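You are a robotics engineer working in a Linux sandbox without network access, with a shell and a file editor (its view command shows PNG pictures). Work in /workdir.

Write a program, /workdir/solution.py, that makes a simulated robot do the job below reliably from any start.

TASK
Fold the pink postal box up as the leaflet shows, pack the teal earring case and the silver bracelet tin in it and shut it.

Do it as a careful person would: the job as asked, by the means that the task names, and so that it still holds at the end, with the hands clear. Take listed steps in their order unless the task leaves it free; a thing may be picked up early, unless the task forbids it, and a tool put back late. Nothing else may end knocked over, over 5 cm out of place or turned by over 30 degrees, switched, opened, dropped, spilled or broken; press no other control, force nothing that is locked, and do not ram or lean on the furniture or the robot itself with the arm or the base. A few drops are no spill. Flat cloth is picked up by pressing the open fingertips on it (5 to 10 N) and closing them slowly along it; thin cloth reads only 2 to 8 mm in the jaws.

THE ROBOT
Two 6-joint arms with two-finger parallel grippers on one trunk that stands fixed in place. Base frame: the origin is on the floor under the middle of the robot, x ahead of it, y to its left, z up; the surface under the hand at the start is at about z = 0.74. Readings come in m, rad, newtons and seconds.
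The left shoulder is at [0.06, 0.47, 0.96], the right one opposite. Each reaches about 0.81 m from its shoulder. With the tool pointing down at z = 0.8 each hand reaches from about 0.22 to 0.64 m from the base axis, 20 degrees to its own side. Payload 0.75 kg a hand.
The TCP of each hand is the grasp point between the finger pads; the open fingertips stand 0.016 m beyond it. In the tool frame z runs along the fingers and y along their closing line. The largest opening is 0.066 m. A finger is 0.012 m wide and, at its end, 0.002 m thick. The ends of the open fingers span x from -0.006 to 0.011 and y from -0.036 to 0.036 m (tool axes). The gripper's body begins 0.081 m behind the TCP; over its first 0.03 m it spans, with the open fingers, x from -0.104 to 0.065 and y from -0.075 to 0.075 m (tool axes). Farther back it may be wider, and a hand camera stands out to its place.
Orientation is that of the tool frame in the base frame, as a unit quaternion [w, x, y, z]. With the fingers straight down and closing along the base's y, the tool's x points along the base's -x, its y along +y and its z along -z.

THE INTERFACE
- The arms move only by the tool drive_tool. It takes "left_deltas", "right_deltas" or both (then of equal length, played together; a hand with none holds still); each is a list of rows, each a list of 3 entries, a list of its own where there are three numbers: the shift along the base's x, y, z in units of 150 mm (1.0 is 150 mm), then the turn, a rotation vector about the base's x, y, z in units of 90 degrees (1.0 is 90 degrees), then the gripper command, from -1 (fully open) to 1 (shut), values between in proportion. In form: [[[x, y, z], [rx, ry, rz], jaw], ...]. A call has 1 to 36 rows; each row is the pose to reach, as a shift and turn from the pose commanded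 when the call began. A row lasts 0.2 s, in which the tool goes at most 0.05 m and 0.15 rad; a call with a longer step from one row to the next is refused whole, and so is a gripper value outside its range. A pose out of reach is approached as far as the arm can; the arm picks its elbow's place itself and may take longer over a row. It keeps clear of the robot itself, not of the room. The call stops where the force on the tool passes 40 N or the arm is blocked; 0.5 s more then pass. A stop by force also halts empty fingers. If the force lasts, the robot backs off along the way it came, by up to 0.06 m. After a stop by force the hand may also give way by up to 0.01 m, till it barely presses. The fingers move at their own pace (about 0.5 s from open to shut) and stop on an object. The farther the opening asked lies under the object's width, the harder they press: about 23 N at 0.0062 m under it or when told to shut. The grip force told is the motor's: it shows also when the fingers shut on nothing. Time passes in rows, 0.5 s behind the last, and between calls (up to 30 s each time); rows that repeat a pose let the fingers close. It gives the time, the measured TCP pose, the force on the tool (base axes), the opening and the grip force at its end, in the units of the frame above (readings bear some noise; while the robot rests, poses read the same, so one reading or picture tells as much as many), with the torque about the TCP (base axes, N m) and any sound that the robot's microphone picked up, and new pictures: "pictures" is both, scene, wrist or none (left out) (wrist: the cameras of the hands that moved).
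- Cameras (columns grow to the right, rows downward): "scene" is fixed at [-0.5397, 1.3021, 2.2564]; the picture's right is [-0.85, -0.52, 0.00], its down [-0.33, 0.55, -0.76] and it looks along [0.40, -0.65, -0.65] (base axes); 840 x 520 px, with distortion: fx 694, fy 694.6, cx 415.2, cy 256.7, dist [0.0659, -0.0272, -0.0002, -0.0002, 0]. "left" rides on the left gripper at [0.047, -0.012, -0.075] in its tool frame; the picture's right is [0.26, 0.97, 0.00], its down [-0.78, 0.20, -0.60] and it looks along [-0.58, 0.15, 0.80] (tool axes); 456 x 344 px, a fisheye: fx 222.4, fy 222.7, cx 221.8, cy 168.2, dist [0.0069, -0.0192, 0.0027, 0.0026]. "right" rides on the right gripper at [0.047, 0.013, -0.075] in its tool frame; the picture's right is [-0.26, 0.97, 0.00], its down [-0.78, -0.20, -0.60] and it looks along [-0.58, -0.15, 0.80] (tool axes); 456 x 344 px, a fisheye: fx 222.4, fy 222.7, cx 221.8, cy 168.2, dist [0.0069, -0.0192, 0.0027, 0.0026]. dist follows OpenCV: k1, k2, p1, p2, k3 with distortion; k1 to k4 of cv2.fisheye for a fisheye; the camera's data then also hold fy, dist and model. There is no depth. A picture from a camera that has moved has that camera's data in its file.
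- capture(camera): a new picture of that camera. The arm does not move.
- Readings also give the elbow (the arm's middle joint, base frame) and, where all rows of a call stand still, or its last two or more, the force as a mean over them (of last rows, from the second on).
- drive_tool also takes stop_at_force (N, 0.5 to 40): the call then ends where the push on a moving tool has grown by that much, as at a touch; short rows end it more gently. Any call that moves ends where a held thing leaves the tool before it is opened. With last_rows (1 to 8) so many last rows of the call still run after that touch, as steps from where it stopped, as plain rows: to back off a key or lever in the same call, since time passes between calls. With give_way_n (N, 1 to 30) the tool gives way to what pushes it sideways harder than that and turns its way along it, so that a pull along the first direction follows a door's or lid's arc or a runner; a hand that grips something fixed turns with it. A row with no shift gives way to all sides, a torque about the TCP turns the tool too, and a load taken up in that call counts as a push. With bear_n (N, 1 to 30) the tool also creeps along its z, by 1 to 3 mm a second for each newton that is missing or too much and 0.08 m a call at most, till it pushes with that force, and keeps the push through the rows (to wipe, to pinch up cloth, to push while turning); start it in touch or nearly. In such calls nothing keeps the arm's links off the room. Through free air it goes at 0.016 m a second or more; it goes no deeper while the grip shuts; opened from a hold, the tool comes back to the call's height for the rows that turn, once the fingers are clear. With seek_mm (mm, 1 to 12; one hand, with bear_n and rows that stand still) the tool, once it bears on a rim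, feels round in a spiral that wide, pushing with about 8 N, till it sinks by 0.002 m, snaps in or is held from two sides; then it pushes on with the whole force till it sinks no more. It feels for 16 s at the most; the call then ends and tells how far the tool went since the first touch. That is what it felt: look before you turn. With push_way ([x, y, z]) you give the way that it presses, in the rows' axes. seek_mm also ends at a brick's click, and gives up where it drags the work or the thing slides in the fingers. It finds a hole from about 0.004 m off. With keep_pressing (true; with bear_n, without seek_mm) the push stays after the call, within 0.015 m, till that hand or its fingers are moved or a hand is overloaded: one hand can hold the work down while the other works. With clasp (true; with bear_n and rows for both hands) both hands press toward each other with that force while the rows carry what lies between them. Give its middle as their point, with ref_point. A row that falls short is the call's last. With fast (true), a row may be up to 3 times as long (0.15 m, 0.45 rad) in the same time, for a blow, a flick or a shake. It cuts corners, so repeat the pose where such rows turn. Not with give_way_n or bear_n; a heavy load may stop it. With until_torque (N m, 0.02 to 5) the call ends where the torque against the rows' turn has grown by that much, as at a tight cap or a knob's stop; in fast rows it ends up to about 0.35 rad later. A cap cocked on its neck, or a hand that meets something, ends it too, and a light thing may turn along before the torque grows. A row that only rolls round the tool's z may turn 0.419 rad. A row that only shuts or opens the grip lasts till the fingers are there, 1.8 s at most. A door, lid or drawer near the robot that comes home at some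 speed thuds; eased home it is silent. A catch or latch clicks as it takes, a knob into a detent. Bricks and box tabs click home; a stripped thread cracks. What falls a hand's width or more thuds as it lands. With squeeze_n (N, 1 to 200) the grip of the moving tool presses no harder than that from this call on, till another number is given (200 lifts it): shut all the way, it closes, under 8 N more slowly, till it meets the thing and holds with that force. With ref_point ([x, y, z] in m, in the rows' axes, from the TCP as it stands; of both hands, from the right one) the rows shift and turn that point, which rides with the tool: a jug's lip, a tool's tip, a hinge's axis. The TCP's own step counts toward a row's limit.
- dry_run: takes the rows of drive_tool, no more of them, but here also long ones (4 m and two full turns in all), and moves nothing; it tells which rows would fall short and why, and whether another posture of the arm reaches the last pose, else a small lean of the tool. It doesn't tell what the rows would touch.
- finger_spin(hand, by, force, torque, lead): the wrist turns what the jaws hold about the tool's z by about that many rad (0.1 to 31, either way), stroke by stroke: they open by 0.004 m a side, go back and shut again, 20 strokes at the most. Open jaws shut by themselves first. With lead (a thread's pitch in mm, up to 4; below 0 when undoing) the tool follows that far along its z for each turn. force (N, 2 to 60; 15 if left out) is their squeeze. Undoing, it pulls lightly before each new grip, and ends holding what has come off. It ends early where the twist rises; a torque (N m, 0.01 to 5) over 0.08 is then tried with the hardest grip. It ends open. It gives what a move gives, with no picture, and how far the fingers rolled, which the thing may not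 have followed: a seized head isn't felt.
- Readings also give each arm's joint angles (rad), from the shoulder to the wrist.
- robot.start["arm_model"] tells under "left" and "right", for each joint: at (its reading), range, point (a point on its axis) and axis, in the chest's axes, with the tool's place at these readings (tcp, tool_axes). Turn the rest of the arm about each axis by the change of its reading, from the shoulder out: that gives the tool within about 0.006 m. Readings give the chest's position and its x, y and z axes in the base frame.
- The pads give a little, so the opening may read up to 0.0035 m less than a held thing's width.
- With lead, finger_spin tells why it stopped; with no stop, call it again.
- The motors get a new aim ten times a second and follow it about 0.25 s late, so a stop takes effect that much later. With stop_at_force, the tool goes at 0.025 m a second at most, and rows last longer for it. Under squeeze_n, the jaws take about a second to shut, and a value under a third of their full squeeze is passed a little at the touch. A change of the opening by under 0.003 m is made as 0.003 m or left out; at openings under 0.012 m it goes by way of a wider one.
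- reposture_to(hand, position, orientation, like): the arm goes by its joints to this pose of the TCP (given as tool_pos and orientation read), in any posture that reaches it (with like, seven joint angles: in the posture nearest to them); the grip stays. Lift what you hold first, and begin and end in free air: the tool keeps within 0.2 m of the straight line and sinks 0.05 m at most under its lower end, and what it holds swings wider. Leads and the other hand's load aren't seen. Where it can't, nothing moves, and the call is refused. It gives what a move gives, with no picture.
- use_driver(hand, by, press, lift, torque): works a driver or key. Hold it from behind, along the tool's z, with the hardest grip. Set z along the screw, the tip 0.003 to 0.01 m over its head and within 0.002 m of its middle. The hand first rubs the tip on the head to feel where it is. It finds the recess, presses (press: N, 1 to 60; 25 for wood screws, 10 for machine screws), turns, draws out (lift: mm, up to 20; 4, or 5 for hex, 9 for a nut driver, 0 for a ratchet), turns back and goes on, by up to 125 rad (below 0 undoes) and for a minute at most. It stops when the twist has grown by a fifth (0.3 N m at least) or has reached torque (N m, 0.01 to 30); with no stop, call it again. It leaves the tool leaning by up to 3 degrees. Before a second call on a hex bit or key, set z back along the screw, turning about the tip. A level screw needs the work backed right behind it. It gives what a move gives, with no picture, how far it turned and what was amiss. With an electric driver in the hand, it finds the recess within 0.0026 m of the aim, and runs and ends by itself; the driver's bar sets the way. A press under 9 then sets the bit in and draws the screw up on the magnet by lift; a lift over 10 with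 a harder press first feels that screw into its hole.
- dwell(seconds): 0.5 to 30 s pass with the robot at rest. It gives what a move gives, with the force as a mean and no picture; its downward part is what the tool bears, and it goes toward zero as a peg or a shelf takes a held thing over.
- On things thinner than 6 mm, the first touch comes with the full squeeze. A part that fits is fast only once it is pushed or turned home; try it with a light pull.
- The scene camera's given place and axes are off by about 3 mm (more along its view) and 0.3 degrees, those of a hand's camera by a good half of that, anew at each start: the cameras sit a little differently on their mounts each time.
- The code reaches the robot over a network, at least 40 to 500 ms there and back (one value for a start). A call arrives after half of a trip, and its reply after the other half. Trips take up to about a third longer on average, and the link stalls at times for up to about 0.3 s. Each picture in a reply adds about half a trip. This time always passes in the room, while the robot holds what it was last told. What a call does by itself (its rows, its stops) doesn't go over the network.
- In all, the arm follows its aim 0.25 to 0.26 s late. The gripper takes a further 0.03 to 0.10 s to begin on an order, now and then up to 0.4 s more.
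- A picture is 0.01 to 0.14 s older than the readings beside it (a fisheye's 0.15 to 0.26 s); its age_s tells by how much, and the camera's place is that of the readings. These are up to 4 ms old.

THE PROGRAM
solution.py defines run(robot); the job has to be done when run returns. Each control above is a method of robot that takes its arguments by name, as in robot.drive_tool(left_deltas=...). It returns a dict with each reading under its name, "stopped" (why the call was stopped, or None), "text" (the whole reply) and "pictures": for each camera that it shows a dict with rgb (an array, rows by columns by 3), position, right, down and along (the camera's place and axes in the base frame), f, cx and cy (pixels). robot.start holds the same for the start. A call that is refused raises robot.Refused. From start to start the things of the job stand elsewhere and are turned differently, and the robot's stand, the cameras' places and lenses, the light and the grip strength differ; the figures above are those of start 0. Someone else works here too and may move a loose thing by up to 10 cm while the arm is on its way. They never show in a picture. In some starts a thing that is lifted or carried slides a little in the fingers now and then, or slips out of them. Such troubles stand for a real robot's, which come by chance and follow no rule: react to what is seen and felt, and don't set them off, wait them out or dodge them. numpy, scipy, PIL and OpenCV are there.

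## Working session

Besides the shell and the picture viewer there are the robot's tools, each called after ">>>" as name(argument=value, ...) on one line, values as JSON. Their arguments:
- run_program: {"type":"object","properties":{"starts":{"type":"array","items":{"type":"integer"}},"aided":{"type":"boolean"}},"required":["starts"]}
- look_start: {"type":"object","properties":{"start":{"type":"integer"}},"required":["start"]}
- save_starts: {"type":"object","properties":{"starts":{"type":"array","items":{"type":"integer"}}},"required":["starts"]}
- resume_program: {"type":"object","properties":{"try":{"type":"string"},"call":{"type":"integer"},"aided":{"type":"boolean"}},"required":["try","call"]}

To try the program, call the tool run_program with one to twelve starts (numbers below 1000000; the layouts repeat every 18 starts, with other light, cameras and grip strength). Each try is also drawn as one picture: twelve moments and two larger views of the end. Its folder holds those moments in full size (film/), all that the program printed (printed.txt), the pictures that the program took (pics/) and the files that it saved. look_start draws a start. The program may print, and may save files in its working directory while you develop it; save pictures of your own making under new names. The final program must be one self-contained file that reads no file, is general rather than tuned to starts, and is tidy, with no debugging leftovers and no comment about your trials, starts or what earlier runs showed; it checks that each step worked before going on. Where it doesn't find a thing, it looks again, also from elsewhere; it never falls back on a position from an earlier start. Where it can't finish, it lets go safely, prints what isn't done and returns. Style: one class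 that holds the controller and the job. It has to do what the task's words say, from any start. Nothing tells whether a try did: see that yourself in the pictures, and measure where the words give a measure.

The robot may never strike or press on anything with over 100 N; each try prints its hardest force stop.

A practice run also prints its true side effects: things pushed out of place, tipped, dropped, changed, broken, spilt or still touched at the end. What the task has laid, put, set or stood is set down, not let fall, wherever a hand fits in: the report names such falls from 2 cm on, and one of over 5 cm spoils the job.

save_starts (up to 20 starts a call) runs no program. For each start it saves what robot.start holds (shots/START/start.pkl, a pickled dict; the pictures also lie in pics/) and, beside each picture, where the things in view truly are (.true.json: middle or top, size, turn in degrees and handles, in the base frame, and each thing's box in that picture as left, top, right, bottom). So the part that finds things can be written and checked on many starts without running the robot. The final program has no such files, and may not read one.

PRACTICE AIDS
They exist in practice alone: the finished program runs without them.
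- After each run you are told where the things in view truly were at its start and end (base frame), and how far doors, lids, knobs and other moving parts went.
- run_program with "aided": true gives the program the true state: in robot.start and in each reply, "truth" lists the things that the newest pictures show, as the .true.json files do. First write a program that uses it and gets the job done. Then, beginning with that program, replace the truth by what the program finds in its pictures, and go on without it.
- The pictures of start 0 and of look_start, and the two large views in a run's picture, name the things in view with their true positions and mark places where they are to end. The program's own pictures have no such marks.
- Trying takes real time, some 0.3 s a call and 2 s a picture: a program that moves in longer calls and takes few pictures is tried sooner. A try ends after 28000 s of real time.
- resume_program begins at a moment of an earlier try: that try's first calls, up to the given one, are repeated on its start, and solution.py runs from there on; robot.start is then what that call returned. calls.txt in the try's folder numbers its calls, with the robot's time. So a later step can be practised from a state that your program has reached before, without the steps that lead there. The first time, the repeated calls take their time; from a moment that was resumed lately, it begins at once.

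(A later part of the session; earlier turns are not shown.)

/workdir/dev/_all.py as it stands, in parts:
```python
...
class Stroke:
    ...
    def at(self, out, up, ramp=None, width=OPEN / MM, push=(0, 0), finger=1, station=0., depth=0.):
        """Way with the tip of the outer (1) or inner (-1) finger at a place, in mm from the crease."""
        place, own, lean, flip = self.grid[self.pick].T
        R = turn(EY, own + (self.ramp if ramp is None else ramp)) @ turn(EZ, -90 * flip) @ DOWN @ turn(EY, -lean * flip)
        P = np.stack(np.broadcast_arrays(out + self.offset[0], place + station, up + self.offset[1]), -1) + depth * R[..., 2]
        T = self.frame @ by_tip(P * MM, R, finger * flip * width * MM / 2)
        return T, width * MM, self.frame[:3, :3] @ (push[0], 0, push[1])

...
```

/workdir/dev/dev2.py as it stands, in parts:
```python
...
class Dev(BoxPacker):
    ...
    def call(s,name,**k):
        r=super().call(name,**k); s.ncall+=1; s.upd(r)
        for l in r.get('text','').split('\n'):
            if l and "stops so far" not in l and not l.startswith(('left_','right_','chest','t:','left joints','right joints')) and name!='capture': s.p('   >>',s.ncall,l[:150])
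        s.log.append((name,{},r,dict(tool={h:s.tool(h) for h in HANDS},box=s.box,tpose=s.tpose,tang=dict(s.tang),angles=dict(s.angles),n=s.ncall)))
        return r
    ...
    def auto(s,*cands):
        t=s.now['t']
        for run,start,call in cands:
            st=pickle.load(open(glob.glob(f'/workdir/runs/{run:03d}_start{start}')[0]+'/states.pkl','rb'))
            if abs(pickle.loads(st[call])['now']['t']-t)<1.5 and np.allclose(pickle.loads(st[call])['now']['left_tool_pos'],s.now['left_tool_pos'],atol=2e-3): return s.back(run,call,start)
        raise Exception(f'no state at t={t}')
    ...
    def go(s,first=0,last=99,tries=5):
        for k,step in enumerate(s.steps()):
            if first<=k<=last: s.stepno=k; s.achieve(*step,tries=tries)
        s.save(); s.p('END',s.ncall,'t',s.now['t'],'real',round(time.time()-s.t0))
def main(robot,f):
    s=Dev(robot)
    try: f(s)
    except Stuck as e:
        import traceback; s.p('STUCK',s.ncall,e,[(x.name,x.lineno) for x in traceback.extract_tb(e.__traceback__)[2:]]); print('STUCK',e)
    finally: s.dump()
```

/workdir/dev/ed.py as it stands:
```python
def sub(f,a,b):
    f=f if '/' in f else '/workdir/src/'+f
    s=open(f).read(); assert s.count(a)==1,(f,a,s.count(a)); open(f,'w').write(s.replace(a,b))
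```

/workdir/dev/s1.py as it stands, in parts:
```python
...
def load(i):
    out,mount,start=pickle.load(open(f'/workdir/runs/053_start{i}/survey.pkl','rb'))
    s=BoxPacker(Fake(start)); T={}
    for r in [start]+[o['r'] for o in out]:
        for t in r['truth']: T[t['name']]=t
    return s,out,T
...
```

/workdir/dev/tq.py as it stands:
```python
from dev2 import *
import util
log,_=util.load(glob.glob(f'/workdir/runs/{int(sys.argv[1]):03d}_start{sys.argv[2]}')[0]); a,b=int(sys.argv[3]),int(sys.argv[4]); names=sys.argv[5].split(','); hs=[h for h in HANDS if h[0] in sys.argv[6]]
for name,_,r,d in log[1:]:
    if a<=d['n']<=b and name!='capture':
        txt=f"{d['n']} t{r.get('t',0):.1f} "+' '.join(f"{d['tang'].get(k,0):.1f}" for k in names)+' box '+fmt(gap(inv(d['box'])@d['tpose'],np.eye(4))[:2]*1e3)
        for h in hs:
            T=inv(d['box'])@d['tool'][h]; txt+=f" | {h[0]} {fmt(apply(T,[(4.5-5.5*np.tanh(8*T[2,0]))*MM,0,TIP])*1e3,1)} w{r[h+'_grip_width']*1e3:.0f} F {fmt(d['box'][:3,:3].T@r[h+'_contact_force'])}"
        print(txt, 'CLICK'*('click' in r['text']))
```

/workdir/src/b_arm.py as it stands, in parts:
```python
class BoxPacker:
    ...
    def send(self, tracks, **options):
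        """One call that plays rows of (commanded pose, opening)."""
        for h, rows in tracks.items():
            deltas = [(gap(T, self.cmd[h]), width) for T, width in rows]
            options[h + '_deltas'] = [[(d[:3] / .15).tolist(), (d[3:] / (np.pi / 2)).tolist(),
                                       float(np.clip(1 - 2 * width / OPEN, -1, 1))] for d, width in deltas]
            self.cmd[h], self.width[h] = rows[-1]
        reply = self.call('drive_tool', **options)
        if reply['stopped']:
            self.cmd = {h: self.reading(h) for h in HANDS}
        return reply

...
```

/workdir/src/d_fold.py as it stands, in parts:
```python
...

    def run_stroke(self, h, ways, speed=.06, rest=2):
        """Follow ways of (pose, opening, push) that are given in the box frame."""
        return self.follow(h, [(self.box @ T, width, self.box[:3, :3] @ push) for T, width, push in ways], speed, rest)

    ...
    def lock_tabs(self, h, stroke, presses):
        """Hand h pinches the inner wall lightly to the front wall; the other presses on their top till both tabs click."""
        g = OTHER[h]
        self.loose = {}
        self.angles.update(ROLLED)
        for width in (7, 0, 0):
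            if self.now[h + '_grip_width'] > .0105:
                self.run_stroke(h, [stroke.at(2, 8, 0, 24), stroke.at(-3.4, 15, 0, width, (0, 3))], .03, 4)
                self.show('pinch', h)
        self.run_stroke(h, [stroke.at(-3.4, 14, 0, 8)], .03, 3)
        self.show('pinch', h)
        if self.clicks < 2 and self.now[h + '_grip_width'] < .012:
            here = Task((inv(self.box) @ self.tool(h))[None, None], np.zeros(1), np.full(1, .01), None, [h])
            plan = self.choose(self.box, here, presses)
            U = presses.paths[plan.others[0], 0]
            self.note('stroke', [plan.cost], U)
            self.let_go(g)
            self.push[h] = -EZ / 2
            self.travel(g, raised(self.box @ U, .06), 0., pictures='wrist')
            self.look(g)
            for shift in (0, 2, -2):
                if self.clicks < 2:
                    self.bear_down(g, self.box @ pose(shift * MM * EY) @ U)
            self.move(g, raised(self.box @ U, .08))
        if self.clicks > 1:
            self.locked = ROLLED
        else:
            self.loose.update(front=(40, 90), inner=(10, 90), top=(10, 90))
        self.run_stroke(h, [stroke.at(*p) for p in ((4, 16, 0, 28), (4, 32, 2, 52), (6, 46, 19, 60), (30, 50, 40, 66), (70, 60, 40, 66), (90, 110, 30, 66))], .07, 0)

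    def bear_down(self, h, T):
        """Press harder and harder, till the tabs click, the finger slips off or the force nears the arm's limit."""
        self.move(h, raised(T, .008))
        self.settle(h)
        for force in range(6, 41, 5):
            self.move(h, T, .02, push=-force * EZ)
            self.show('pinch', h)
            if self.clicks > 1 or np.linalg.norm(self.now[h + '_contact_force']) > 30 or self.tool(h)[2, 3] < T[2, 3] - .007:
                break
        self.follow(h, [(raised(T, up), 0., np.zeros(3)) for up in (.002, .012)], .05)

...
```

>>> resume_program(try="071_start4", call=196, aided=true)

```text
start 4: the program ran to its end; ended at 743 s after 70 calls; force stops 0; side effects: none; picture: runs/080_start4/film.png
truly, at the start (base frame, m): pink postal box middle [0.321, 0.15, 0.741], turned -161.0 degrees; teal earring case middle [0.659, -0.179, 0.757], turned 65.0 degrees; pink postal box inside top [0.322, 0.148, 0.743], turned -161.0 degrees; silver bracelet tin middle [0.583, -0.132, 0.757], turned 59.0 degrees; pink postal box back wall middle [0.351, 0.064, 0.741], turned to -0.0 degrees (shut 90.0, open 0.0); pink postal box front wall middle [0.292, 0.235, 0.741], turned to -0.0 degrees (shut 90.0, open 0.0); pink postal box left side middle [0.431, 0.188, 0.741], turned to -0.0 degrees (shut 90.0, open 0.0); pink postal box right side middle [0.212, 0.112, 0.741], turned to -0.0 degrees (shut 90.0, open 0.0); pink postal box wall top middle [0.281, 0.266, 0.741], turned to -0.0 degrees (shut 90.0, open 0.0); pink postal box left back ear middle [0.459, 0.105, 0.741], turned to 0.0 degrees (shut 90.0, open 0.0); pink postal box right back ear middle [0.241, 0.029, 0.741], turned to 0.0 degrees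 (shut 90.0, open 0.0); pink postal box left front ear middle [0.402, 0.27, 0.741], turned to -0.0 degrees (shut 90.0, open 0.0); pink postal box right front ear middle [0.184, 0.195, 0.741], turned to -0.0 degrees (shut 90.0, open 0.0); pink postal box lid middle [0.379, -0.017, 0.741], turned to -0.0 degrees (shut 90.0, open 0.0); pink postal box inner wall middle [0.271, 0.296, 0.741], turned to -0.0 degrees (shut 90.0, open 0.0); pink postal box left lid wing middle [0.477, 0.014, 0.741], turned to 0.0 degrees (shut 90.0, open 0.0)
truly, at the end (base frame, m): pink postal box middle [0.317, 0.077, 0.742], turned -175.0 degrees; teal earring case middle [0.659, -0.179, 0.757], turned 65.0 degrees; pink postal box inside top [0.318, 0.075, 0.743], turned -175.0 degrees; silver bracelet tin middle [0.583, -0.132, 0.757], turned 59.0 degrees; pink postal box left side middle [0.404, 0.084, 0.771], turned to 90.1 degrees (shut 90.0, open 0.0); pink postal box wall top middle [0.313, 0.135, 0.8], turned to 80.2 degrees (shut 90.0, open 0.0); pink postal box left back ear middle [0.379, 0.023, 0.771], turned to 89.7 degrees (shut 90.0, open 0.0); pink postal box inner wall middle [0.313, 0.131, 0.772], turned to 99.0 degrees (shut 90.0, open 0.0); pink postal box front wall middle [0.312, 0.138, 0.771], turned to 89.6 degrees (shut 90.0, open 0.0); pink postal box right back ear middle [0.265, 0.014, 0.771], turned to 89.5 degrees (shut 90.0, open 0.0); pink postal box right side middle [0.231, 0.07, 0.771], turned to 88.8 degrees (shut 90.0, open 0.0); pink postal box right front ear middle [0.255, 0.13, 0.771], turned to 89.6 degrees (shut 90.0, open 0.0); pink postal box back wall middle [0.325, -0.014, 0.742], turned to -0.0 degrees (shut 90.0, open 0.0); pink postal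 box right lid wing middle [0.23, -0.11, 0.742], turned to 0.2 degrees (shut 90.0, open 0.0); pink postal box lid middle [0.332, -0.099, 0.742], turned to -0.1 degrees (shut 90.0, open 0.0); pink postal box left lid wing middle [0.435, -0.093, 0.742], turned to 0.1 degrees (shut 90.0, open 0.0)
truly, parts that move: pink postal box back wall turns from 90 (shut) to 0 (open) degrees: -0 at the start, -0.9 to 0.7 on the way, -0 at the end; pink postal box front wall turns from 90 (shut) to 0 (open) degrees: -0 at the start, -0.1 to 90.5 on the way, 89.6 at the end; pink postal box left side turns from 90 (shut) to 0 (open) degrees: -0 at the start, -0 to 154.2 on the way, 90.1 at the end; pink postal box right side turns from 90 (shut) to 0 (open) degrees: -0 at the start, -0 to 147.5 on the way, 88.8 at the end; pink postal box wall top turns from 90 (shut) to 0 (open) degrees: -0 at the start, -0 to 97.8 on the way, 80.2 at the end; pink postal box left back ear turns from 90 (shut) to 0 (open) degrees: 0 at the start, -56.4 to 153.3 on the way, 89.7 at the end; pink postal box right back ear turns from 90 (shut) to 0 (open) degrees: 0 at the start, -29.4 to 153.3 on the way, 89.5 at the end; pink postal box left front ear turns from 90 (shut) to 0 (open) degrees: -0 at the start, -56.5 to 153 on the way, 89.6 at the end
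```

```bash
cd /workdir; for r in 078_start0 079_start10 080_start4; do echo "#### $r"; grep -v "wary" runs/$r/detail.txt | cut -c1-170; done
```

```text
#### 078_start0
== lifting the inner wall #217 t=615 real=0
plan left 0.1 at 0.37,0.03,180
  stroke 0,10,0,1 hold -4,27 z -0.1,-0.2,-1.0
  look #219 r sh 0.88 n 158 err -1,0,0,-0.4 
  look #224 l sh 0.72 n 53 err -2,0,-0,-0.0 
edge #229 [-0.4  0.6] 9
    lift  #231 box -2,-1,-0,0.3 top=28 eF-=89 inner=27 | l -1.5,-157.2,49.3 F 6,-12,6 w66
  look #233 l sh 0.64 n 34 err -2,1,-0,0.1 top=8(8) inner=8(8)
  inspect #239  sh 0.88 n 553 err 1,0,0,-0.0 top=8(8) inner=8(8)
== locking the inner wall #239 t=666 real=26
plan left 3.7 at 0.37,0.03,179
  stroke -30,0,-15,1 hold 1,35 z 0.1,-0.8,-0.6
  look #240 r sh 0.89 n 195 err 1,-0,-0,-0.2 
  look #243 l sh 0.69 n 106 err -2,1,-0,-0.5 
   >> 261 stopped in row 5 (left hand): the held thing left the tool; the commanded pose is now the measured one
  stroke 0 hold 68,-60 z -0.3,-0.2,-0.9
  look #269 r sh 0.66 n 66 err 2,-0,-0,-0.3 
   >> 276 heard: click, click
  inspect #284  sh 0.77 n 504 err -1,-0,0,-0.4 
END 284 t 756.6 real 72
#### 079_start10
== lifting the inner wall #217 t=669 real=0
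plan left 0.1 at 0.38,0.08,159
  stroke 0,10,0,1 hold -4,26 z -0.0,-0.2,-1.0
  look #218 r sh 0.88 n 130 err 4,-3,1,0.1 
  look #223 l sh 0.66 n 40 err 3,-3,0,0.2 
edge #228 [-0.4 -0.8] 9
    lift  #230 box 3,-5,0,0.4 eF-=89 top=32 front=10 inner=16 s-=84 | l 8.7,-152.8,44.4 F 0,-5,-2 w66
  look #232 l sh 0.67 n 34 err 3,-3,0,0.3 top=6(11)! inner=6(3)
  inspect #238  sh 0.81 n 322 err 6,-3,0,-0.2 top=6(11)! inner=6(3)
== locking the inner wall #238 t=716 real=27
slide #238 left 0.1 by -0.04,0.03,24
  look #240 l sh 0.78 n 143 err 8,-3,-1,0.2 
  inspect #248  sh 0.80 n 472 err 3,-4,0,0.2 top=7(11) inner=7(3)! eB-=94(90)
plan left 1.8 at 0.34,0.11,183
  stroke -15,0,-30,1 hold 0,34 z 0.1,-0.6,-0.8
  look #249 r sh 0.81 n 152 err 4,-3,0,0.4 
  look #253 l sh 0.77 n 139 err 3,-3,1,0.5 
  stroke 0 hold 48,-65 z -0.3,-0.5,-0.8
  look #277 r sh 0.91 n 59 err 3,-4,-0,0.5 
   >> 284 right hand out of reach, approached as far as the arm can: row 1 (row 1: the arm would meet the robot's body; short by 0.003 m and 0.0 rad)
RECOVER 284 None []
  inspect #293  sh 0.93 n 513 err 3,-4,0,0.2 top=90(70)! inner=90(109)!
== locking the inner wall #293 t=841 real=99
plan left 1.6 at 0.34,0.10,183
  stroke -30,0,-30,1 hold 20,6 z -0.3,-0.2,-0.9
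  look #295 r sh 0.89 n 164 err 4,-4,0,-0.0 
  look #298 l sh 0.94 n 53 err 3,-6,-0,0.2 
  stroke 0 hold 61,-54 z -0.2,-0.3,-0.9
  look #303 r sh 0.90 n 83 err 3,-5,0,-0.2 
   >> 311 stopped in row 3 (right hand): the force on the tool passed its limit at 40 N (the readings are from after the stop); the commanded pose is now the me
RECOVER 311 None []
  inspect #320  sh 0.77 n 421 err 4,-4,0,0.2 top=90(70)! inner=90(109)!
STUCK 320 locking the inner wall did not work [('go', 104), ('achieve', 1602)]
#### 080_start4
== lifting the inner wall #196 t=582 real=0
plan left 0.0 at 0.37,0.05,162
  stroke 0,10,0,1 hold -4,27 z -0.1,-0.2,-1.0
  look #197 r sh 0.91 n 143 err 2,-0,0,-0.2 
  look #200 l sh 0.72 n 55 err 2,1,-0,-0.1 
edge #205 [-0.6  0.5] 9
    lift  #207 box 2,0,-0,-0.0 front=9 s-=88 top=40 eF-=88 inner=13 | l 5.7,-143.7,47.9 F 3,-5,-2 w66
  look #209 l sh 0.63 n 30 err 1,2,1,-0.1 top=8(16)! inner=8(1)!
  inspect #215  sh 0.83 n 413 err 2,1,0,-0.3 top=11(16)! inner=11(1)!
== locking the inner wall #215 t=627 real=31
slide #215 left 0.1 by -0.06,0.03,24
  look #217 l sh 0.77 n 152 err 2,1,0,-0.2 
  inspect #225  sh 0.78 n 475 err 3,0,0,-0.2 top=10(16)! inner=10(1)!
plan left 2.4 at 0.31,0.08,186
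  stroke -30,0,-15,1 hold 4,36 z 0.1,-0.7,-0.7
  look #227 r sh 0.94 n 84 err 2,2,-1,-0.4 
  look #230 l sh 0.56 n 117 err 3,1,-1,-0.3 
  stroke 0 hold 61,-54 z -0.2,-0.3,-0.9
  look #254 r sh 0.81 n 60 err 3,-2,-0,-0.2 
   >> 258 heard: click, click
  inspect #266  sh 0.81 n 499 err 4,-0,0,0.2 top=90(80)! inner=90(99)!
END 266 t 742.8 real 114
```

```bash
cd /workdir/dev; python3 tq.py 79 10 268 312 front,top,inner lr | cut -c1-200; echo; python3 tq.py 80 4 250 260 front,top,inner lr | cut -c1-200; echo;  python3 tq.py 78 0 266 278 front,top,inner lr | cut -c1-200
```

```text
268 t787.7 90.5 45.1 9.6 box -3,5 | l -16.9,-55.1,65.9 w26 F -7,2,-1 | r -1.8,33.9,3.4 w0 F -4,-5,21 
269 t788.9 90.3 76.4 12.7 box -3,5 | l -17.1,-52.9,53.8 w27 F 4,-3,10 | r -1.8,33.9,3.3 w0 F -4,-5,20 
270 t790.0 90.5 98.6 17.1 box -3,5 | l -17.5,-53.5,45.8 w25 F 5,-4,15 | r -1.8,33.9,3.3 w0 F -4,-5,21 
271 t791.6 90.5 98.6 33.1 box -3,5 | l -18.7,-49.3,37.6 w29 F 6,-6,10 | r -1.8,33.9,3.3 w0 F -3,-5,22 
272 t793.4 90.4 97.9 59.0 box -3,5 | l -18.1,-49.0,13.5 w28 F 7,-7,6 | r -1.7,34.0,3.3 w0 F -3,-5,20 
273 t796.1 90.0 69.5 110.6 box -3,5 | l -17.8,-58.4,17.2 w8 F -4,-0,-5 | r -1.5,34.2,3.4 w0 F -4,-4,22 
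274 t797.7 90.0 69.5 110.6 box -3,5 | l -17.8,-58.2,17.0 w8 F -3,-1,2 | r -1.6,34.2,3.9 w0 F -3,-4,21 
275 t800.1 90.0 69.6 110.5 box -1,7 | l -15.9,-55.7,16.9 w8 F -1,-1,0 | r -1.1,33.1,81.9 w0 F 0,1,-5 
276 t808.0 90.0 69.6 110.5 box -1,8 | l -15.6,-54.7,16.9 w8 F -2,-1,0 | r 45.6,-58.8,125.3 w0 F 6,12,-0 
277 t809.2 90.0 69.6 110.5 box -1,8 | l -15.6,-54.7,16.9 w8 F -1,-0,-0 | r 45.3,-59.0,125.0 w0 F 0,0,-0 
278 t811.3 90.0 69.6 110.5 box -3,4 | l -17.4,-58.8,18.4 w8 F -0,0,-0 | r 45.5,-57.1,69.6 w0 F 3,4,-1 
279 t812.9 90.0 69.6 110.5 box -3,5 | l -17.4,-58.7,18.4 w8 F -0,0,-1 | r 47.8,-58.6,63.4 w0 F -2,-7,5 
280 t814.2 90.3 69.4 110.7 box -3,5 | l -16.9,-57.7,18.2 w8 F -1,-0,-1 | r 48.5,-56.9,63.4 w0 F 1,2,10 
281 t815.6 90.3 69.4 110.6 box -3,6 | l -16.9,-57.6,18.2 w8 F -1,0,-1 | r 49.6,-56.8,63.3 w0 F 0,-2,13 
282 t817.0 90.4 69.4 110.6 box -3,6 | l -16.8,-57.4,18.2 w8 F 0,1,-0 | r 50.2,-56.4,63.3 w0 F 0,-0,17 
283 t818.3 90.4 69.5 110.5 box -2,6 | l -16.7,-57.2,18.2 w8 F -1,1,-3 | r 51.0,-55.7,63.4 w0 F 2,2,23 
284 t819.2 90.4 69.6 110.4 box -2,6 | l -16.7,-57.2,18.1 w8 F -1,0,-1 | r 51.1,-55.7,63.3 w0 F -6,-15,31 
285 t820.2 90.4 69.7 110.4 box -2,6 | l -16.7,-57.2,18.1 w8 F 4,-2,-2 | r 51.1,-55.6,63.3 w0 F -5,-15,32 
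286 t821.3 90.0 70.3 109.8 box -2,6 | l -16.6,-57.2,18.2 w8 F 5,-1,-1 | r 51.1,-56.2,63.6 w0 F -2,-4,0 
287 t824.6 89.8 69.6 108.9 box -2,6 | l -45.2,-58.8,128.8 w24 F 2,-2,-1 | r 51.2,-56.0,64.1 w0 F 0,-2,-0 
288 t828.0 89.8 69.6 108.9 box -2,6 | l -45.3,-58.6,129.3 w24 F 4,-3,-2 | r 67.1,-27.2,174.4 w12 F -2,-6,-0 
289 t833.5 89.8 69.6 108.9 box -2,6 | l -45.7,-58.3,129.6 w24 F 2,-1,-1 | r 71.7,515.3,323.6 w12 F 3,-0,-0 
290 t835.2 89.8 69.6 108.9 box -2,6 | l 5.4,1.4,145.2 w66 F -2,4,-1 | r 71.6,515.2,323.6 w12 F 2,-0,-1 
291 t841.3 89.8 69.6 108.9 box -2,6 | l 5.2,1.2,145.6 w66 F -2,3,-1 | r 98.9,66.4,159.9 w66 F -1,-7,1 
294 t846.6 89.8 69.6 108.9 box -3,4 | l 29.6,-333.6,323.5 w66 F 3,-1,-1 | r 98.9,63.4,159.7 w66 F -1,-5,-1 
295 t849.0 89.8 69.6 108.9 box -3,4 | l 29.4,-333.4,323.3 w66 F 3,0,-2 | r 16.6,15.9,84.0 w0 F 1,2,-1 
296 t851.4 89.8 69.6 108.9 box -4,4 | l 29.2,-333.3,322.7 w66 F 2,-0,-2 | r 19.3,16.7,11.6 w0 F 1,4,0 
297 t853.7 89.8 69.5 108.9 box -3,5 | l 29.1,-333.3,322.8 w66 F 3,0,-0 | r 20.5,16.8,3.8 w0 F -2,-2,17 
298 t857.5 89.8 69.5 108.8 box -3,6 | l -30.1,-55.5,116.2 w40 F 2,-1,-1 | r 21.0,17.4,3.7 w0 F -1,-2,17 
299 t860.6 89.8 69.5 108.7 box -3,6 | l -28.9,-54.8,11.5 w40 F 3,-1,0 | r 21.0,17.3,4.2 w0 F -1,-3,17 
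300 t863.0 90.0 69.4 110.7 box -2,6 | l -28.6,-57.8,11.4 w9 F -3,1,-8 | r 21.4,17.8,4.2 w0 F -1,-2,17 
301 t864.5 90.0 69.3 110.7 box -2,6 | l -28.6,-57.7,11.3 w8 F 5,-3,-2 | r 21.5,17.9,4.1 w0 F -2,-2,18 
302 t866.9 90.0 69.3 110.8 box -2,6 | l -28.9,-57.3,11.5 w8 F 4,-2,1 | r 19.4,14.7,83.7 w0 F 0,-1,-4 
303 t871.7 90.0 69.2 110.8 box -3,7 | l -29.1,-56.8,12.2 w8 F 1,-1,-1 | r 65.7,-55.7,124.4 w0 F 4,11,-1 
304 t873.9 90.0 69.2 110.9 box -3,5 | l -28.9,-58.9,12.2 w8 F 1,0,-2 | r 65.3,-56.3,71.6 w0 F -3,-8,-1 
305 t875.3 90.0 69.2 110.9 box -3,5 | l -29.0,-58.8,12.3 w8 F 0,0,-1 | r 65.3,-56.4,70.4 w0 F 3,7,-1 
306 t876.8 90.0 69.6 110.5 box -3,5 | l -29.7,-58.7,11.9 w8 F 2,-1,-1 | r 65.8,-55.4,65.1 w0 F 4,10,4 
307 t878.2 90.0 69.7 110.4 box -3,5 | l -29.7,-58.8,11.9 w8 F 0,-0,-2 | r 65.8,-55.4,64.9 w0 F 1,2,11 
308 t879.7 90.0 69.8 110.3 box -3,5 | l -29.7,-58.7,11.9 w8 F 0,-1,-3 | r 65.7,-55.2,64.9 w0 F -1,-5,15 
309 t881.1 90.2 70.2 109.9 box -3,5 | l -29.7,-58.6,11.9 w8 F 1,0,-4 | r 65.9,-55.0,64.8 w0 F -3,-7,20 
310 t882.4 90.3 70.8 109.3 box -3,6 | l -29.4,-58.2,11.9 w8 F 2,0,-3 | r 66.1,-54.1,64.6 w0 F 2,5,21 
311 t883.7 90.0 73.0 107.2 box -2,8 | l -28.0,-55.9,11.6 w8 F -6,6,1 | r 64.5,-55.3,66.5 w0 F -2,-4,1 
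312 t884.7 90.0 73.0 107.2 box -2,8 | l -27.9,-55.9,11.7 w8 F -1,-1,-0 | r 65.1,-55.2,66.6 w0 F -3,-6,1 

250 t702.2 89.6 97.4 61.6 box -5,0 | l -33.6,-48.6,13.8 w27 F 5,-7,5 | r -2.0,37.8,3.4 w0 F -0,-0,23 
251 t704.7 89.9 70.9 109.2 box -5,0 | l -33.4,-57.0,17.0 w9 F -1,-2,-5 | r -2.0,37.9,3.7 w0 F 0,-0,22 
252 t706.1 89.9 75.0 105.2 box -5,0 | l -33.5,-57.1,15.8 w9 F -3,-1,1 | r -2.1,38.0,3.4 w0 F -1,0,22 
253 t708.3 89.8 76.2 104.1 box -3,3 | l -31.7,-54.8,15.9 w9 F -2,2,-1 | r -1.8,37.5,80.9 w0 F -1,-0,-5 
254 t713.7 89.8 76.2 104.0 box -3,3 | l -31.4,-54.7,16.0 w9 F -1,2,-1 | r 65.9,-56.6,121.5 w0 F 3,5,-1 
255 t715.6 89.8 76.2 104.0 box -3,2 | l -30.7,-56.4,15.4 w9 F -1,1,-2 | r 66.4,-55.9,71.3 w0 F 5,11,0 
256 t716.8 89.8 76.2 104.0 box -3,2 | l -30.6,-56.3,15.4 w9 F -2,2,-1 | r 64.2,-58.6,70.6 w0 F 1,3,-1 
257 t718.0 89.8 76.2 104.0 box -3,2 | l -30.6,-56.3,15.4 w9 F -1,1,-1 | r 64.9,-54.2,69.0 w0 F 4,9,0 
258 t719.5 89.7 80.3 100.1 box -3,2 | l -30.7,-56.4,15.4 w9 F -2,0,-2 | r 65.0,-54.8,61.1 w0 F -2,-6,7 CLICK
259 t721.1 89.7 80.3 100.1 box -3,2 | l -30.5,-56.2,15.2 w9 F -1,1,-1 | r 65.7,-54.5,68.5 w0 F -1,-5,-1 
260 t723.3 89.7 80.3 100.1 box -3,2 | l -30.4,-56.1,15.3 w9 F -1,1,-1 | r 65.8,-54.5,136.7 w0 F 2,5,-2 

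266 t714.5 90.0 70.3 109.8 box 2,-0 | l -32.4,-58.2,14.0 w8 F -1,1,-3 | r 1.1,34.2,5.4 w0 F 2,-1,23 
267 t715.9 90.0 70.5 109.6 box 2,-0 | l -32.3,-58.2,13.8 w8 F -6,5,-0 | r 1.1,34.2,5.3 w0 F 1,-0,22 
268 t718.2 90.0 70.6 109.5 box 2,-0 | l -32.3,-58.0,13.9 w8 F -5,4,-0 | r 5.7,34.9,81.6 w0 F -6,-6,-6 
269 t725.8 90.0 70.6 109.4 box 2,-0 | l -32.4,-57.5,14.1 w8 F -3,3,0 | r 64.7,-55.3,124.7 w0 F 1,6,-1 
270 t727.8 90.0 70.7 109.4 box -2,1 | l -35.9,-57.1,14.5 w8 F -4,2,0 | r 64.6,-57.3,72.2 w0 F 0,-2,0 
271 t729.0 90.0 70.7 109.4 box -2,1 | l -35.8,-57.0,14.6 w8 F -2,2,1 | r 65.0,-55.4,69.9 w0 F 0,2,-0 
272 t730.3 90.0 70.7 109.4 box -2,1 | l -35.8,-57.0,14.6 w8 F -3,3,1 | r 64.8,-57.6,70.5 w0 F -2,-4,-0 
273 t731.7 89.9 71.9 108.2 box -2,1 | l -36.0,-57.2,14.6 w8 F -3,1,-0 | r 65.7,-56.5,65.3 w0 F -3,-8,8 
274 t733.0 89.9 72.4 107.8 box -2,1 | l -36.0,-57.2,14.6 w8 F -1,3,-0 | r 65.6,-56.0,65.1 w0 F -2,-3,10 
275 t734.2 89.9 73.4 106.8 box -2,1 | l -36.0,-57.0,14.5 w8 F -2,2,0 | r 65.7,-55.7,64.9 w0 F -2,-3,16 
276 t736.0 90.4 88.3 92.2 box -2,0 | l -35.3,-57.1,15.8 w9 F 6,-7,0 | r 66.5,-54.4,63.5 w0 F 1,4,19 CLICK
277 t738.0 89.6 88.3 92.1 box -2,0 | l -35.0,-57.1,16.1 w9 F 4,-3,-0 | r 66.4,-57.6,71.1 w0 F -1,-4,-2 
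278 t740.2 89.6 88.3 92.1 box -1,1 | l -35.2,-56.9,16.3 w9 F 3,-4,1 | r 66.7,-57.9,141.3 w0 F -1,-5,-0 
```

```bash
cd /workdir/dev; cat tq.py; cat > q.py <<'E'
import pickle,sys,numpy as np
for run,a,b in (('079_start10',272,312),('080_start4',250,260),('078_start0',260,278),('077_start2',275,295)):
    log,_=pickle.load(open(f'../runs/{run}/log.pkl','rb'))
    print(run)
    for name,_,r,e in log[1:]:
        if a<=e['n']<=b and 'left_grip_width' in r:
            t=e['tang']
            print(e['n'],name[:5],'w %.1f gf %.1f'%(r['left_grip_width']*1e3,r['left_gripper_force']),' '.join(f"{k}={t.get(k,0):.1f}" for k in ('front','top','inner','side-','side+','front ear-','front ear+')),'Fr',np.round(r['right_contact_force']))
E
python3 q.py
```

```text
from dev2 import *
import util
log,_=util.load(glob.glob(f'/workdir/runs/{int(sys.argv[1]):03d}_start{sys.argv[2]}')[0]); a,b=int(sys.argv[3]),int(sys.argv[4]); names=sys.argv[5].split(','); hs=[h for h in HANDS if h[0] in sys.argv[6]]
for name,_,r,d in log[1:]:
    if a<=d['n']<=b and name!='capture':
        txt=f"{d['n']} t{r.get('t',0):.1f} "+' '.join(f"{d['tang'].get(k,0):.1f}" for k in names)+' box '+fmt(gap(inv(d['box'])@d['tpose'],np.eye(4))[:2]*1e3)
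        for h in hs:
            T=inv(d['box'])@d['tool'][h]; txt+=f" | {h[0]} {fmt(apply(T,[(4.5-5.5*np.tanh(8*T[2,0]))*MM,0,TIP])*1e3,1)} w{r[h+'_grip_width']*1e3:.0f} F {fmt(d['box'][:3,:3].T@r[h+'_contact_force'])}"
        print(txt, 'CLICK'*('click' in r['text']))
079_start10
272 drive w 28.3 gf 2.6 front=90.4 top=97.9 inner=59.0 side-=90.3 side+=90.2 front ear-=90.5 front ear+=90.4 Fr [ 3.  5. 20.]
273 drive w 8.3 gf 24.5 front=90.0 top=69.5 inner=110.6 side-=89.5 side+=89.6 front ear-=89.6 front ear+=89.6 Fr [ 4.  4. 22.]
274 drive w 8.3 gf 24.7 front=90.0 top=69.5 inner=110.6 side-=89.5 side+=89.6 front ear-=89.6 front ear+=89.6 Fr [ 3.  4. 21.]
275 drive w 8.3 gf 24.8 front=90.0 top=69.6 inner=110.5 side-=89.5 side+=89.6 front ear-=89.6 front ear+=89.6 Fr [-0. -1. -5.]
276 drive w 8.3 gf 24.8 front=90.0 top=69.6 inner=110.5 side-=89.5 side+=89.6 front ear-=89.6 front ear+=89.6 Fr [ -5. -13.  -0.]
277 drive w 8.3 gf 25.0 front=90.0 top=69.6 inner=110.5 side-=89.5 side+=89.6 front ear-=89.6 front ear+=89.6 Fr [ 0. -0. -0.]
278 drive w 8.3 gf 24.2 front=90.0 top=69.6 inner=110.5 side-=89.5 side+=89.6 front ear-=89.6 front ear+=89.6 Fr [-3. -4. -1.]
279 drive w 8.3 gf 24.2 front=90.0 top=69.6 inner=110.5 side-=89.5 side+=89.6 front ear-=89.6 front ear+=89.6 Fr [2. 7. 5.]
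280 drive w 8.3 gf 24.7 front=90.3 top=69.4 inner=110.7 side-=89.5 side+=89.6 front ear-=89.8 front ear+=89.8 Fr [-1. -2. 10.]
281 drive w 8.3 gf 24.6 front=90.3 top=69.4 inner=110.6 side-=89.5 side+=89.6 front ear-=89.9 front ear+=89.9 Fr [-0.  2. 13.]
282 drive w 8.3 gf 24.0 front=90.4 top=69.4 inner=110.6 side-=89.5 side+=89.6 front ear-=90.0 front ear+=90.0 Fr [ 0.  0. 17.]
283 drive w 8.3 gf 24.4 front=90.4 top=69.5 inner=110.5 side-=89.5 side+=89.6 front ear-=90.0 front ear+=90.0 Fr [-1. -2. 23.]
284 drive w 8.3 gf 24.5 front=90.4 top=69.6 inner=110.4 side-=89.5 side+=89.6 front ear-=90.0 front ear+=90.0 Fr [ 5. 15. 31.]
285 repos w 8.3 gf 24.5 front=90.4 top=69.7 inner=110.4 side-=89.5 side+=89.6 front ear-=90.0 front ear+=90.0 Fr [ 4. 16. 32.]
286 repos w 8.3 gf 24.6 front=90.0 top=70.3 inner=109.8 side-=89.5 side+=89.6 front ear-=89.6 front ear+=89.6 Fr [2. 4. 0.]
287 drive w 24.3 gf 0.1 front=89.8 top=69.6 inner=108.9 side-=89.4 side+=89.6 front ear-=89.6 front ear+=89.6 Fr [-0.  2. -0.]
288 drive w 24.3 gf 0.0 front=89.8 top=69.6 inner=108.9 side-=89.4 side+=89.6 front ear-=89.6 front ear+=89.6 Fr [ 2.  6. -0.]
289 drive w 24.3 gf 0.1 front=89.8 top=69.6 inner=108.9 side-=89.4 side+=89.6 front ear-=89.6 front ear+=89.6 Fr [-3.  0. -0.]
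290 drive w 66.0 gf 0.1 front=89.8 top=69.6 inner=108.9 side-=89.4 side+=89.6 front ear-=89.6 front ear+=89.6 Fr [-2.  0. -1.]
291 drive w 66.0 gf 0.1 front=89.8 top=69.6 inner=108.9 side-=89.4 side+=89.6 front ear-=89.6 front ear+=89.6 Fr [1. 7. 1.]
294 drive w 66.0 gf 0.1 front=89.8 top=69.6 inner=108.9 side-=89.4 side+=89.6 front ear-=89.6 front ear+=89.6 Fr [ 1.  5. -1.]
295 drive w 66.0 gf 0.0 front=89.8 top=69.6 inner=108.9 side-=89.4 side+=89.6 front ear-=89.6 front ear+=89.6 Fr [-1. -2. -1.]
296 drive w 66.0 gf 0.0 front=89.8 top=69.6 inner=108.9 side-=89.4 side+=89.6 front ear-=89.6 front ear+=89.6 Fr [-1. -4.  0.]
297 drive w 66.0 gf 0.0 front=89.8 top=69.5 inner=108.9 side-=89.4 side+=89.6 front ear-=89.6 front ear+=89.6 Fr [ 2.  2. 17.]
298 drive w 40.0 gf 0.2 front=89.8 top=69.5 inner=108.8 side-=89.3 side+=89.5 front ear-=89.6 front ear+=89.6 Fr [ 1.  2. 17.]
299 drive w 40.0 gf 0.1 front=89.8 top=69.5 inner=108.7 side-=89.3 side+=89.5 front ear-=89.6 front ear+=89.6 Fr [ 1.  3. 17.]
300 drive w 8.7 gf 9.8 front=90.0 top=69.4 inner=110.7 side-=88.3 side+=89.4 front ear-=89.6 front ear+=89.6 Fr [ 1.  2. 17.]
301 drive w 8.2 gf 29.2 front=90.0 top=69.3 inner=110.7 side-=88.3 side+=89.4 front ear-=89.6 front ear+=89.6 Fr [ 2.  2. 18.]
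302 drive w 8.2 gf 28.9 front=90.0 top=69.3 inner=110.8 side-=88.3 side+=89.4 front ear-=89.6 front ear+=89.6 Fr [-0.  1. -4.]
303 drive w 8.2 gf 29.1 front=90.0 top=69.2 inner=110.8 side-=88.3 side+=89.4 front ear-=89.6 front ear+=89.6 Fr [ -4. -11.  -2.]
304 drive w 8.2 gf 28.6 front=90.0 top=69.2 inner=110.9 side-=88.3 side+=89.3 front ear-=89.6 front ear+=89.6 Fr [ 2.  8. -1.]
305 drive w 8.2 gf 29.0 front=90.0 top=69.2 inner=110.9 side-=88.3 side+=89.3 front ear-=89.6 front ear+=89.6 Fr [-3. -7. -1.]
306 drive w 8.2 gf 29.2 front=90.0 top=69.6 inner=110.5 side-=88.3 side+=89.3 front ear-=89.6 front ear+=89.6 Fr [ -3. -10.   4.]
307 drive w 8.2 gf 28.9 front=90.0 top=69.7 inner=110.4 side-=88.3 side+=89.3 front ear-=89.6 front ear+=89.6 Fr [-1. -2. 11.]
308 drive w 8.2 gf 29.2 front=90.0 top=69.8 inner=110.3 side-=88.3 side+=89.3 front ear-=89.6 front ear+=89.6 Fr [ 1.  5. 15.]
309 drive w 8.2 gf 28.7 front=90.2 top=70.2 inner=109.9 side-=88.3 side+=89.3 front ear-=89.8 front ear+=89.8 Fr [ 2.  8. 20.]
310 drive w 8.2 gf 28.9 front=90.3 top=70.8 inner=109.3 side-=88.3 side+=89.4 front ear-=89.9 front ear+=89.9 Fr [-2. -5. 21.]
311 drive w 8.2 gf 29.0 front=90.0 top=73.0 inner=107.2 side-=88.5 side+=89.4 front ear-=89.6 front ear+=89.6 Fr [2. 4. 1.]
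312 repos w 8.2 gf 28.5 front=90.0 top=73.0 inner=107.2 side-=88.5 side+=89.4 front ear-=89.6 front ear+=89.6 Fr [2. 7. 1.]
080_start4
250 drive w 26.9 gf 2.2 front=89.6 top=97.4 inner=61.6 side-=90.1 side+=90.2 front ear-=89.6 front ear+=90.5 Fr [ 0.  0. 23.]
251 drive w 8.7 gf 8.1 front=89.9 top=70.9 inner=109.2 side-=90.1 side+=88.4 front ear-=89.6 front ear+=89.6 Fr [-0.  0. 22.]
252 drive w 9.0 gf 4.8 front=89.9 top=75.0 inner=105.2 side-=90.1 side+=88.6 front ear-=89.6 front ear+=89.6 Fr [ 1.  0. 22.]
253 drive w 9.0 gf 4.5 front=89.8 top=76.2 inner=104.1 side-=90.1 side+=88.6 front ear-=89.6 front ear+=89.6 Fr [ 1.  0. -4.]
254 drive w 9.0 gf 4.6 front=89.8 top=76.2 inner=104.0 side-=90.1 side+=88.6 front ear-=89.6 front ear+=89.6 Fr [-2. -5. -2.]
255 drive w 9.0 gf 4.7 front=89.8 top=76.2 inner=104.0 side-=90.1 side+=88.6 front ear-=89.6 front ear+=89.6 Fr [ -4. -11.   0.]
256 drive w 9.0 gf 4.7 front=89.8 top=76.2 inner=104.0 side-=90.1 side+=88.6 front ear-=89.6 front ear+=89.6 Fr [-0. -3. -1.]
257 drive w 9.0 gf 4.2 front=89.8 top=76.2 inner=104.0 side-=90.1 side+=88.6 front ear-=89.6 front ear+=89.6 Fr [ -4. -10.   0.]
258 drive w 9.2 gf 4.5 front=89.7 top=80.3 inner=100.1 side-=90.1 side+=88.8 front ear-=89.6 front ear+=89.6 Fr [2. 6. 7.]
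259 drive w 9.2 gf 3.9 front=89.7 top=80.3 inner=100.1 side-=90.1 side+=88.8 front ear-=89.6 front ear+=89.6 Fr [ 0.  5. -1.]
260 drive w 9.2 gf 4.8 front=89.7 top=80.3 inner=100.1 side-=90.1 side+=88.8 front ear-=89.6 front ear+=89.6 Fr [-2. -5. -2.]
078_start0
260 drive w 29.6 gf 5.8 front=90.3 top=97.9 inner=36.2 side-=90.3 side+=90.3 front ear-=91.2 front ear+=91.2 Fr [-0. -0. 24.]
261 drive w 27.7 gf 1.7 front=90.4 top=97.7 inner=59.4 side-=90.3 side+=90.3 front ear-=90.2 front ear+=90.2 Fr [1. 1. 0.]
262 repos w 27.7 gf 1.6 front=90.4 top=97.8 inner=59.7 side-=90.3 side+=90.3 front ear-=90.0 front ear+=90.0 Fr [1. 0. 1.]
263 repos w 27.5 gf 0.7 front=90.4 top=97.8 inner=60.3 side-=90.3 side+=90.3 front ear-=90.0 front ear+=90.0 Fr [ 0.  3. 23.]
264 drive w 27.6 gf 1.2 front=90.4 top=97.7 inner=60.3 side-=90.3 side+=90.3 front ear-=90.0 front ear+=90.0 Fr [ 0.  1. 23.]
265 drive w 14.4 gf 21.4 front=89.3 top=73.0 inner=99.8 side-=90.0 side+=90.2 front ear-=89.6 front ear+=89.6 Fr [-2.  2. 22.]
266 drive w 8.4 gf 19.0 front=90.0 top=70.3 inner=109.8 side-=89.6 side+=90.1 front ear-=89.6 front ear+=89.6 Fr [-2.  1. 23.]
267 drive w 8.4 gf 18.9 front=90.0 top=70.5 inner=109.6 side-=89.6 side+=90.1 front ear-=89.6 front ear+=89.6 Fr [-1.  0. 22.]
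268 drive w 8.4 gf 18.9 front=90.0 top=70.6 inner=109.5 side-=89.6 side+=90.1 front ear-=89.6 front ear+=89.6 Fr [ 6.  6. -6.]
269 drive w 8.4 gf 18.8 front=90.0 top=70.6 inner=109.4 side-=89.6 side+=90.1 front ear-=89.6 front ear+=89.6 Fr [-1. -6. -1.]
270 drive w 8.4 gf 18.8 front=90.0 top=70.7 inner=109.4 side-=89.6 side+=90.1 front ear-=89.6 front ear+=89.6 Fr [0. 2. 0.]
271 drive w 8.4 gf 19.4 front=90.0 top=70.7 inner=109.4 side-=89.6 side+=90.1 front ear-=89.6 front ear+=89.6 Fr [-0. -2. -0.]
272 drive w 8.4 gf 18.9 front=90.0 top=70.7 inner=109.4 side-=89.6 side+=90.1 front ear-=89.6 front ear+=89.6 Fr [ 2.  4. -0.]
273 drive w 8.4 gf 19.5 front=89.9 top=71.9 inner=108.2 side-=89.6 side+=90.1 front ear-=89.6 front ear+=89.6 Fr [3. 8. 8.]
274 drive w 8.4 gf 19.1 front=89.9 top=72.4 inner=107.8 side-=89.6 side+=90.1 front ear-=89.6 front ear+=89.6 Fr [ 2.  3. 10.]
275 drive w 8.4 gf 19.1 front=89.9 top=73.4 inner=106.8 side-=89.6 side+=90.1 front ear-=89.6 front ear+=89.6 Fr [ 2.  3. 16.]
276 drive w 9.2 gf 4.2 front=90.4 top=88.3 inner=92.2 side-=89.6 side+=90.1 front ear-=90.0 front ear+=90.0 Fr [-1. -4. 19.]
277 drive w 9.2 gf 3.7 front=89.6 top=88.3 inner=92.1 side-=89.6 side+=90.1 front ear-=89.6 front ear+=89.6 Fr [ 1.  4. -2.]
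278 drive w 9.2 gf 4.0 front=89.6 top=88.3 inner=92.1 side-=89.6 side+=90.1 front ear-=89.6 front ear+=89.6 Fr [ 1.  5. -0.]
077_start2
275 drive w 53.6 gf 0.0 front=64.8 top=21.0 inner=29.0 side-=85.6 side+=89.5 front ear-=89.8 front ear+=87.9 Fr [ 1.  3. 19.]
276 drive w 53.7 gf 0.1 front=77.9 top=20.6 inner=28.4 side-=85.6 side+=89.5 front ear-=89.8 front ear+=88.8 Fr [ 1.  1. 18.]
277 drive w 53.9 gf 0.6 front=87.7 top=20.1 inner=28.1 side-=85.6 side+=89.5 front ear-=89.8 front ear+=89.5 Fr [ 2.  4. 19.]
278 drive w 53.6 gf 0.1 front=90.5 top=28.6 inner=35.0 side-=85.6 side+=89.5 front ear-=91.1 front ear+=90.1 Fr [ 2.  3. 18.]
279 drive w 38.9 gf 1.3 front=90.5 top=26.3 inner=32.6 side-=85.5 side+=89.3 front ear-=91.8 front ear+=93.1 Fr [ 2.  1. 19.]
280 drive w 26.0 gf 1.0 front=90.5 top=22.9 inner=27.8 side-=85.4 side+=89.3 front ear-=91.1 front ear+=91.9 Fr [ 2.  2. 20.]
281 drive w 27.1 gf 4.4 front=90.3 top=43.2 inner=36.0 side-=85.4 side+=89.3 front ear-=92.0 front ear+=89.9 Fr [ 3.  3. 19.]
282 drive w 27.0 gf 3.2 front=90.5 top=67.7 inner=37.3 side-=86.2 side+=89.3 front ear-=95.6 front ear+=90.1 Fr [ 2.  1. 19.]
283 drive w 26.6 gf 3.1 front=89.7 top=97.1 inner=33.4 side-=90.2 side+=90.0 front ear-=91.7 front ear+=90.2 Fr [ 1.  2. 19.]
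284 drive w 26.6 gf 1.9 front=90.0 top=97.4 inner=59.7 side-=90.2 side+=90.0 front ear-=91.3 front ear+=90.0 Fr [ 2.  1. 20.]
285 drive w 8.9 gf 10.4 front=89.9 top=71.1 inner=109.0 side-=88.4 side+=90.0 front ear-=89.6 front ear+=89.6 Fr [ 1.  2. 19.]
286 drive w 9.2 gf 4.4 front=89.9 top=73.6 inner=106.6 side-=88.5 side+=90.0 front ear-=89.6 front ear+=89.6 Fr [ 0.  1. 19.]
287 drive w 9.2 gf 4.2 front=89.8 top=74.1 inner=106.1 side-=88.5 side+=90.0 front ear-=89.6 front ear+=89.6 Fr [ 0. -0. -4.]
288 drive w 9.2 gf 4.8 front=89.8 top=74.1 inner=106.1 side-=88.5 side+=90.0 front ear-=89.6 front ear+=89.6 Fr [ 3.  7. -0.]
289 drive w 9.2 gf 4.6 front=89.8 top=74.1 inner=106.1 side-=88.5 side+=90.0 front ear-=89.6 front ear+=89.6 Fr [-3. -6. -1.]
290 drive w 9.2 gf 4.3 front=89.8 top=74.1 inner=106.0 side-=88.5 side+=90.0 front ear-=89.6 front ear+=89.6 Fr [1. 2. 0.]
291 drive w 9.2 gf 4.5 front=89.8 top=74.1 inner=106.0 side-=88.5 side+=90.0 front ear-=89.6 front ear+=89.6 Fr [ 5. 10. -1.]
292 drive w 9.2 gf 5.6 front=89.7 top=80.4 inner=100.0 side-=88.8 side+=90.0 front ear-=89.6 front ear+=89.6 Fr [ -6. -11.   8.]
293 drive w 9.2 gf 6.3 front=89.7 top=80.4 inner=100.0 side-=88.8 side+=90.0 front ear-=89.6 front ear+=89.6 Fr [ 4. 10. -0.]
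294 drive w 9.2 gf 5.2 front=89.7 top=80.4 inner=100.0 side-=88.8 side+=90.0 front ear-=89.6 front ear+=89.6 Fr [-2. -7. -2.]
295 drive w 66.0 gf 0.1 front=89.6 top=80.1 inner=99.1 side-=88.8 side+=90.0 front ear-=89.6 front ear+=89.6 Fr [-2. -8. -1.]
```

```bash
cd /workdir; cat > /tmp/x.py <<'E'
from ed import sub
sub('b_arm.py',"reply = self.call('drive_tool', **options)","reply = self.call('drive_tool', **{'squeeze_n': 200, **options})")
sub('d_fold.py','''    def run_stroke(self, h, ways, speed=.06, rest=2):''','''    def run_stroke(self, h, ways, speed=.06, rest=2, **options):''')
sub('d_fold.py','''for T, width, push in ways], speed, rest)''','''for T, width, push in ways], speed, rest, **options)''')
sub('d_fold.py','''        self.run_stroke(h, [stroke.at(-3.4, 14, 0, 8)], .03, 3)
''','''        self.run_stroke(h, [stroke.at(-3.4, 14, 0, 0)], .03, 5, squeeze_n=4)
''')
sub('d_fold.py','''        """Press harder and harder, till the tabs click, the finger slips off or the force nears the arm's limit."""''','''        """Press harder and harder, till the tabs are home, the finger slips off or the force nears the arm's limit."""''')
sub('d_fold.py','''        for force in range(6, 41, 5):''','''        for force in (7, 12, 16, 21, 26):''')
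sub('d_fold.py','''            if self.clicks > 1 or np.linalg.norm''','''            if self.clicks > 1 and force > 15 or np.linalg.norm''')
E
PYTHONPATH=dev python3 /tmp/x.py; cat dev/ed.py; grep -n "squeeze" src/*.py
cat > solution.py <<'E'
import sys; sys.path.insert(0,'/workdir/dev')
from dev2 import *
def job(s):
    s.quiet=True; s.auto((79,10,238),(78,0,239),(80,4,215),(77,2,258))
    s.go(7,7,2)
def run(robot): main(robot,job)
E
cat runs/079_start10/calls.txt | sed -n 236,240p
```

```text
def sub(f,a,b):
    f=f if '/' in f else '/workdir/src/'+f
    s=open(f).read(); assert s.count(a)==1,(f,a,s.count(a)); open(f,'w').write(s.replace(a,b))
src/b_arm.py:123:        reply = self.call('drive_tool', **{'squeeze_n': 200, **options})
src/d_fold.py:214:        self.run_stroke(h, [stroke.at(-3.4, 14, 0, 0)], .03, 5, squeeze_n=4)
236 716.3 s drive_tool
237 716.5 s capture
238 716.9 s capture
239 725.7 s drive_tool
240 730.1 s drive_tool
```

```bash
cd /workdir; cat > solution.py <<'E'
import sys; sys.path.insert(0,'/workdir/dev')
from dev2 import *
def job(s):
    s.quiet=True; s.auto((71,0,217),(71,10,217),(71,2,235),(71,4,196))
    s.go(6,7,2)
def run(robot): main(robot,job)
E
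cat > dev/lk.py <<'E'
import pickle,sys,glob,numpy as np
run=glob.glob(f'/workdir/runs/{int(sys.argv[1]):03d}_start{sys.argv[2]}')[0]
log,_=pickle.load(open(run+'/log.pkl','rb'))
on=0
for name,_,r,e in log[1:]:
    t=e['tang']
    if t.get('top',0)>60 and on==0: on=1
    if on and 'left_grip_width' in r and name!='capture':
        on+=1
        if on>int(sys.argv[3]): break
        print(e['n'],name[:5],' '.join('%s w %.1f gf %.1f Fz %.0f'%(h[0],r[h+'_grip_width']*1e3,r[h+'_gripper_force'],r[h+'_contact_force'][2]) for h in ('left','right')),' '.join(f"{t.get(k,0):.1f}" for k in ('front','top','inner','side-','side+')),'CLICK'*('click' in r['text']))
E
python3 -c "
import sys; sys.path.insert(0,'dev'); import dev2"
```

```text
(no output)
```

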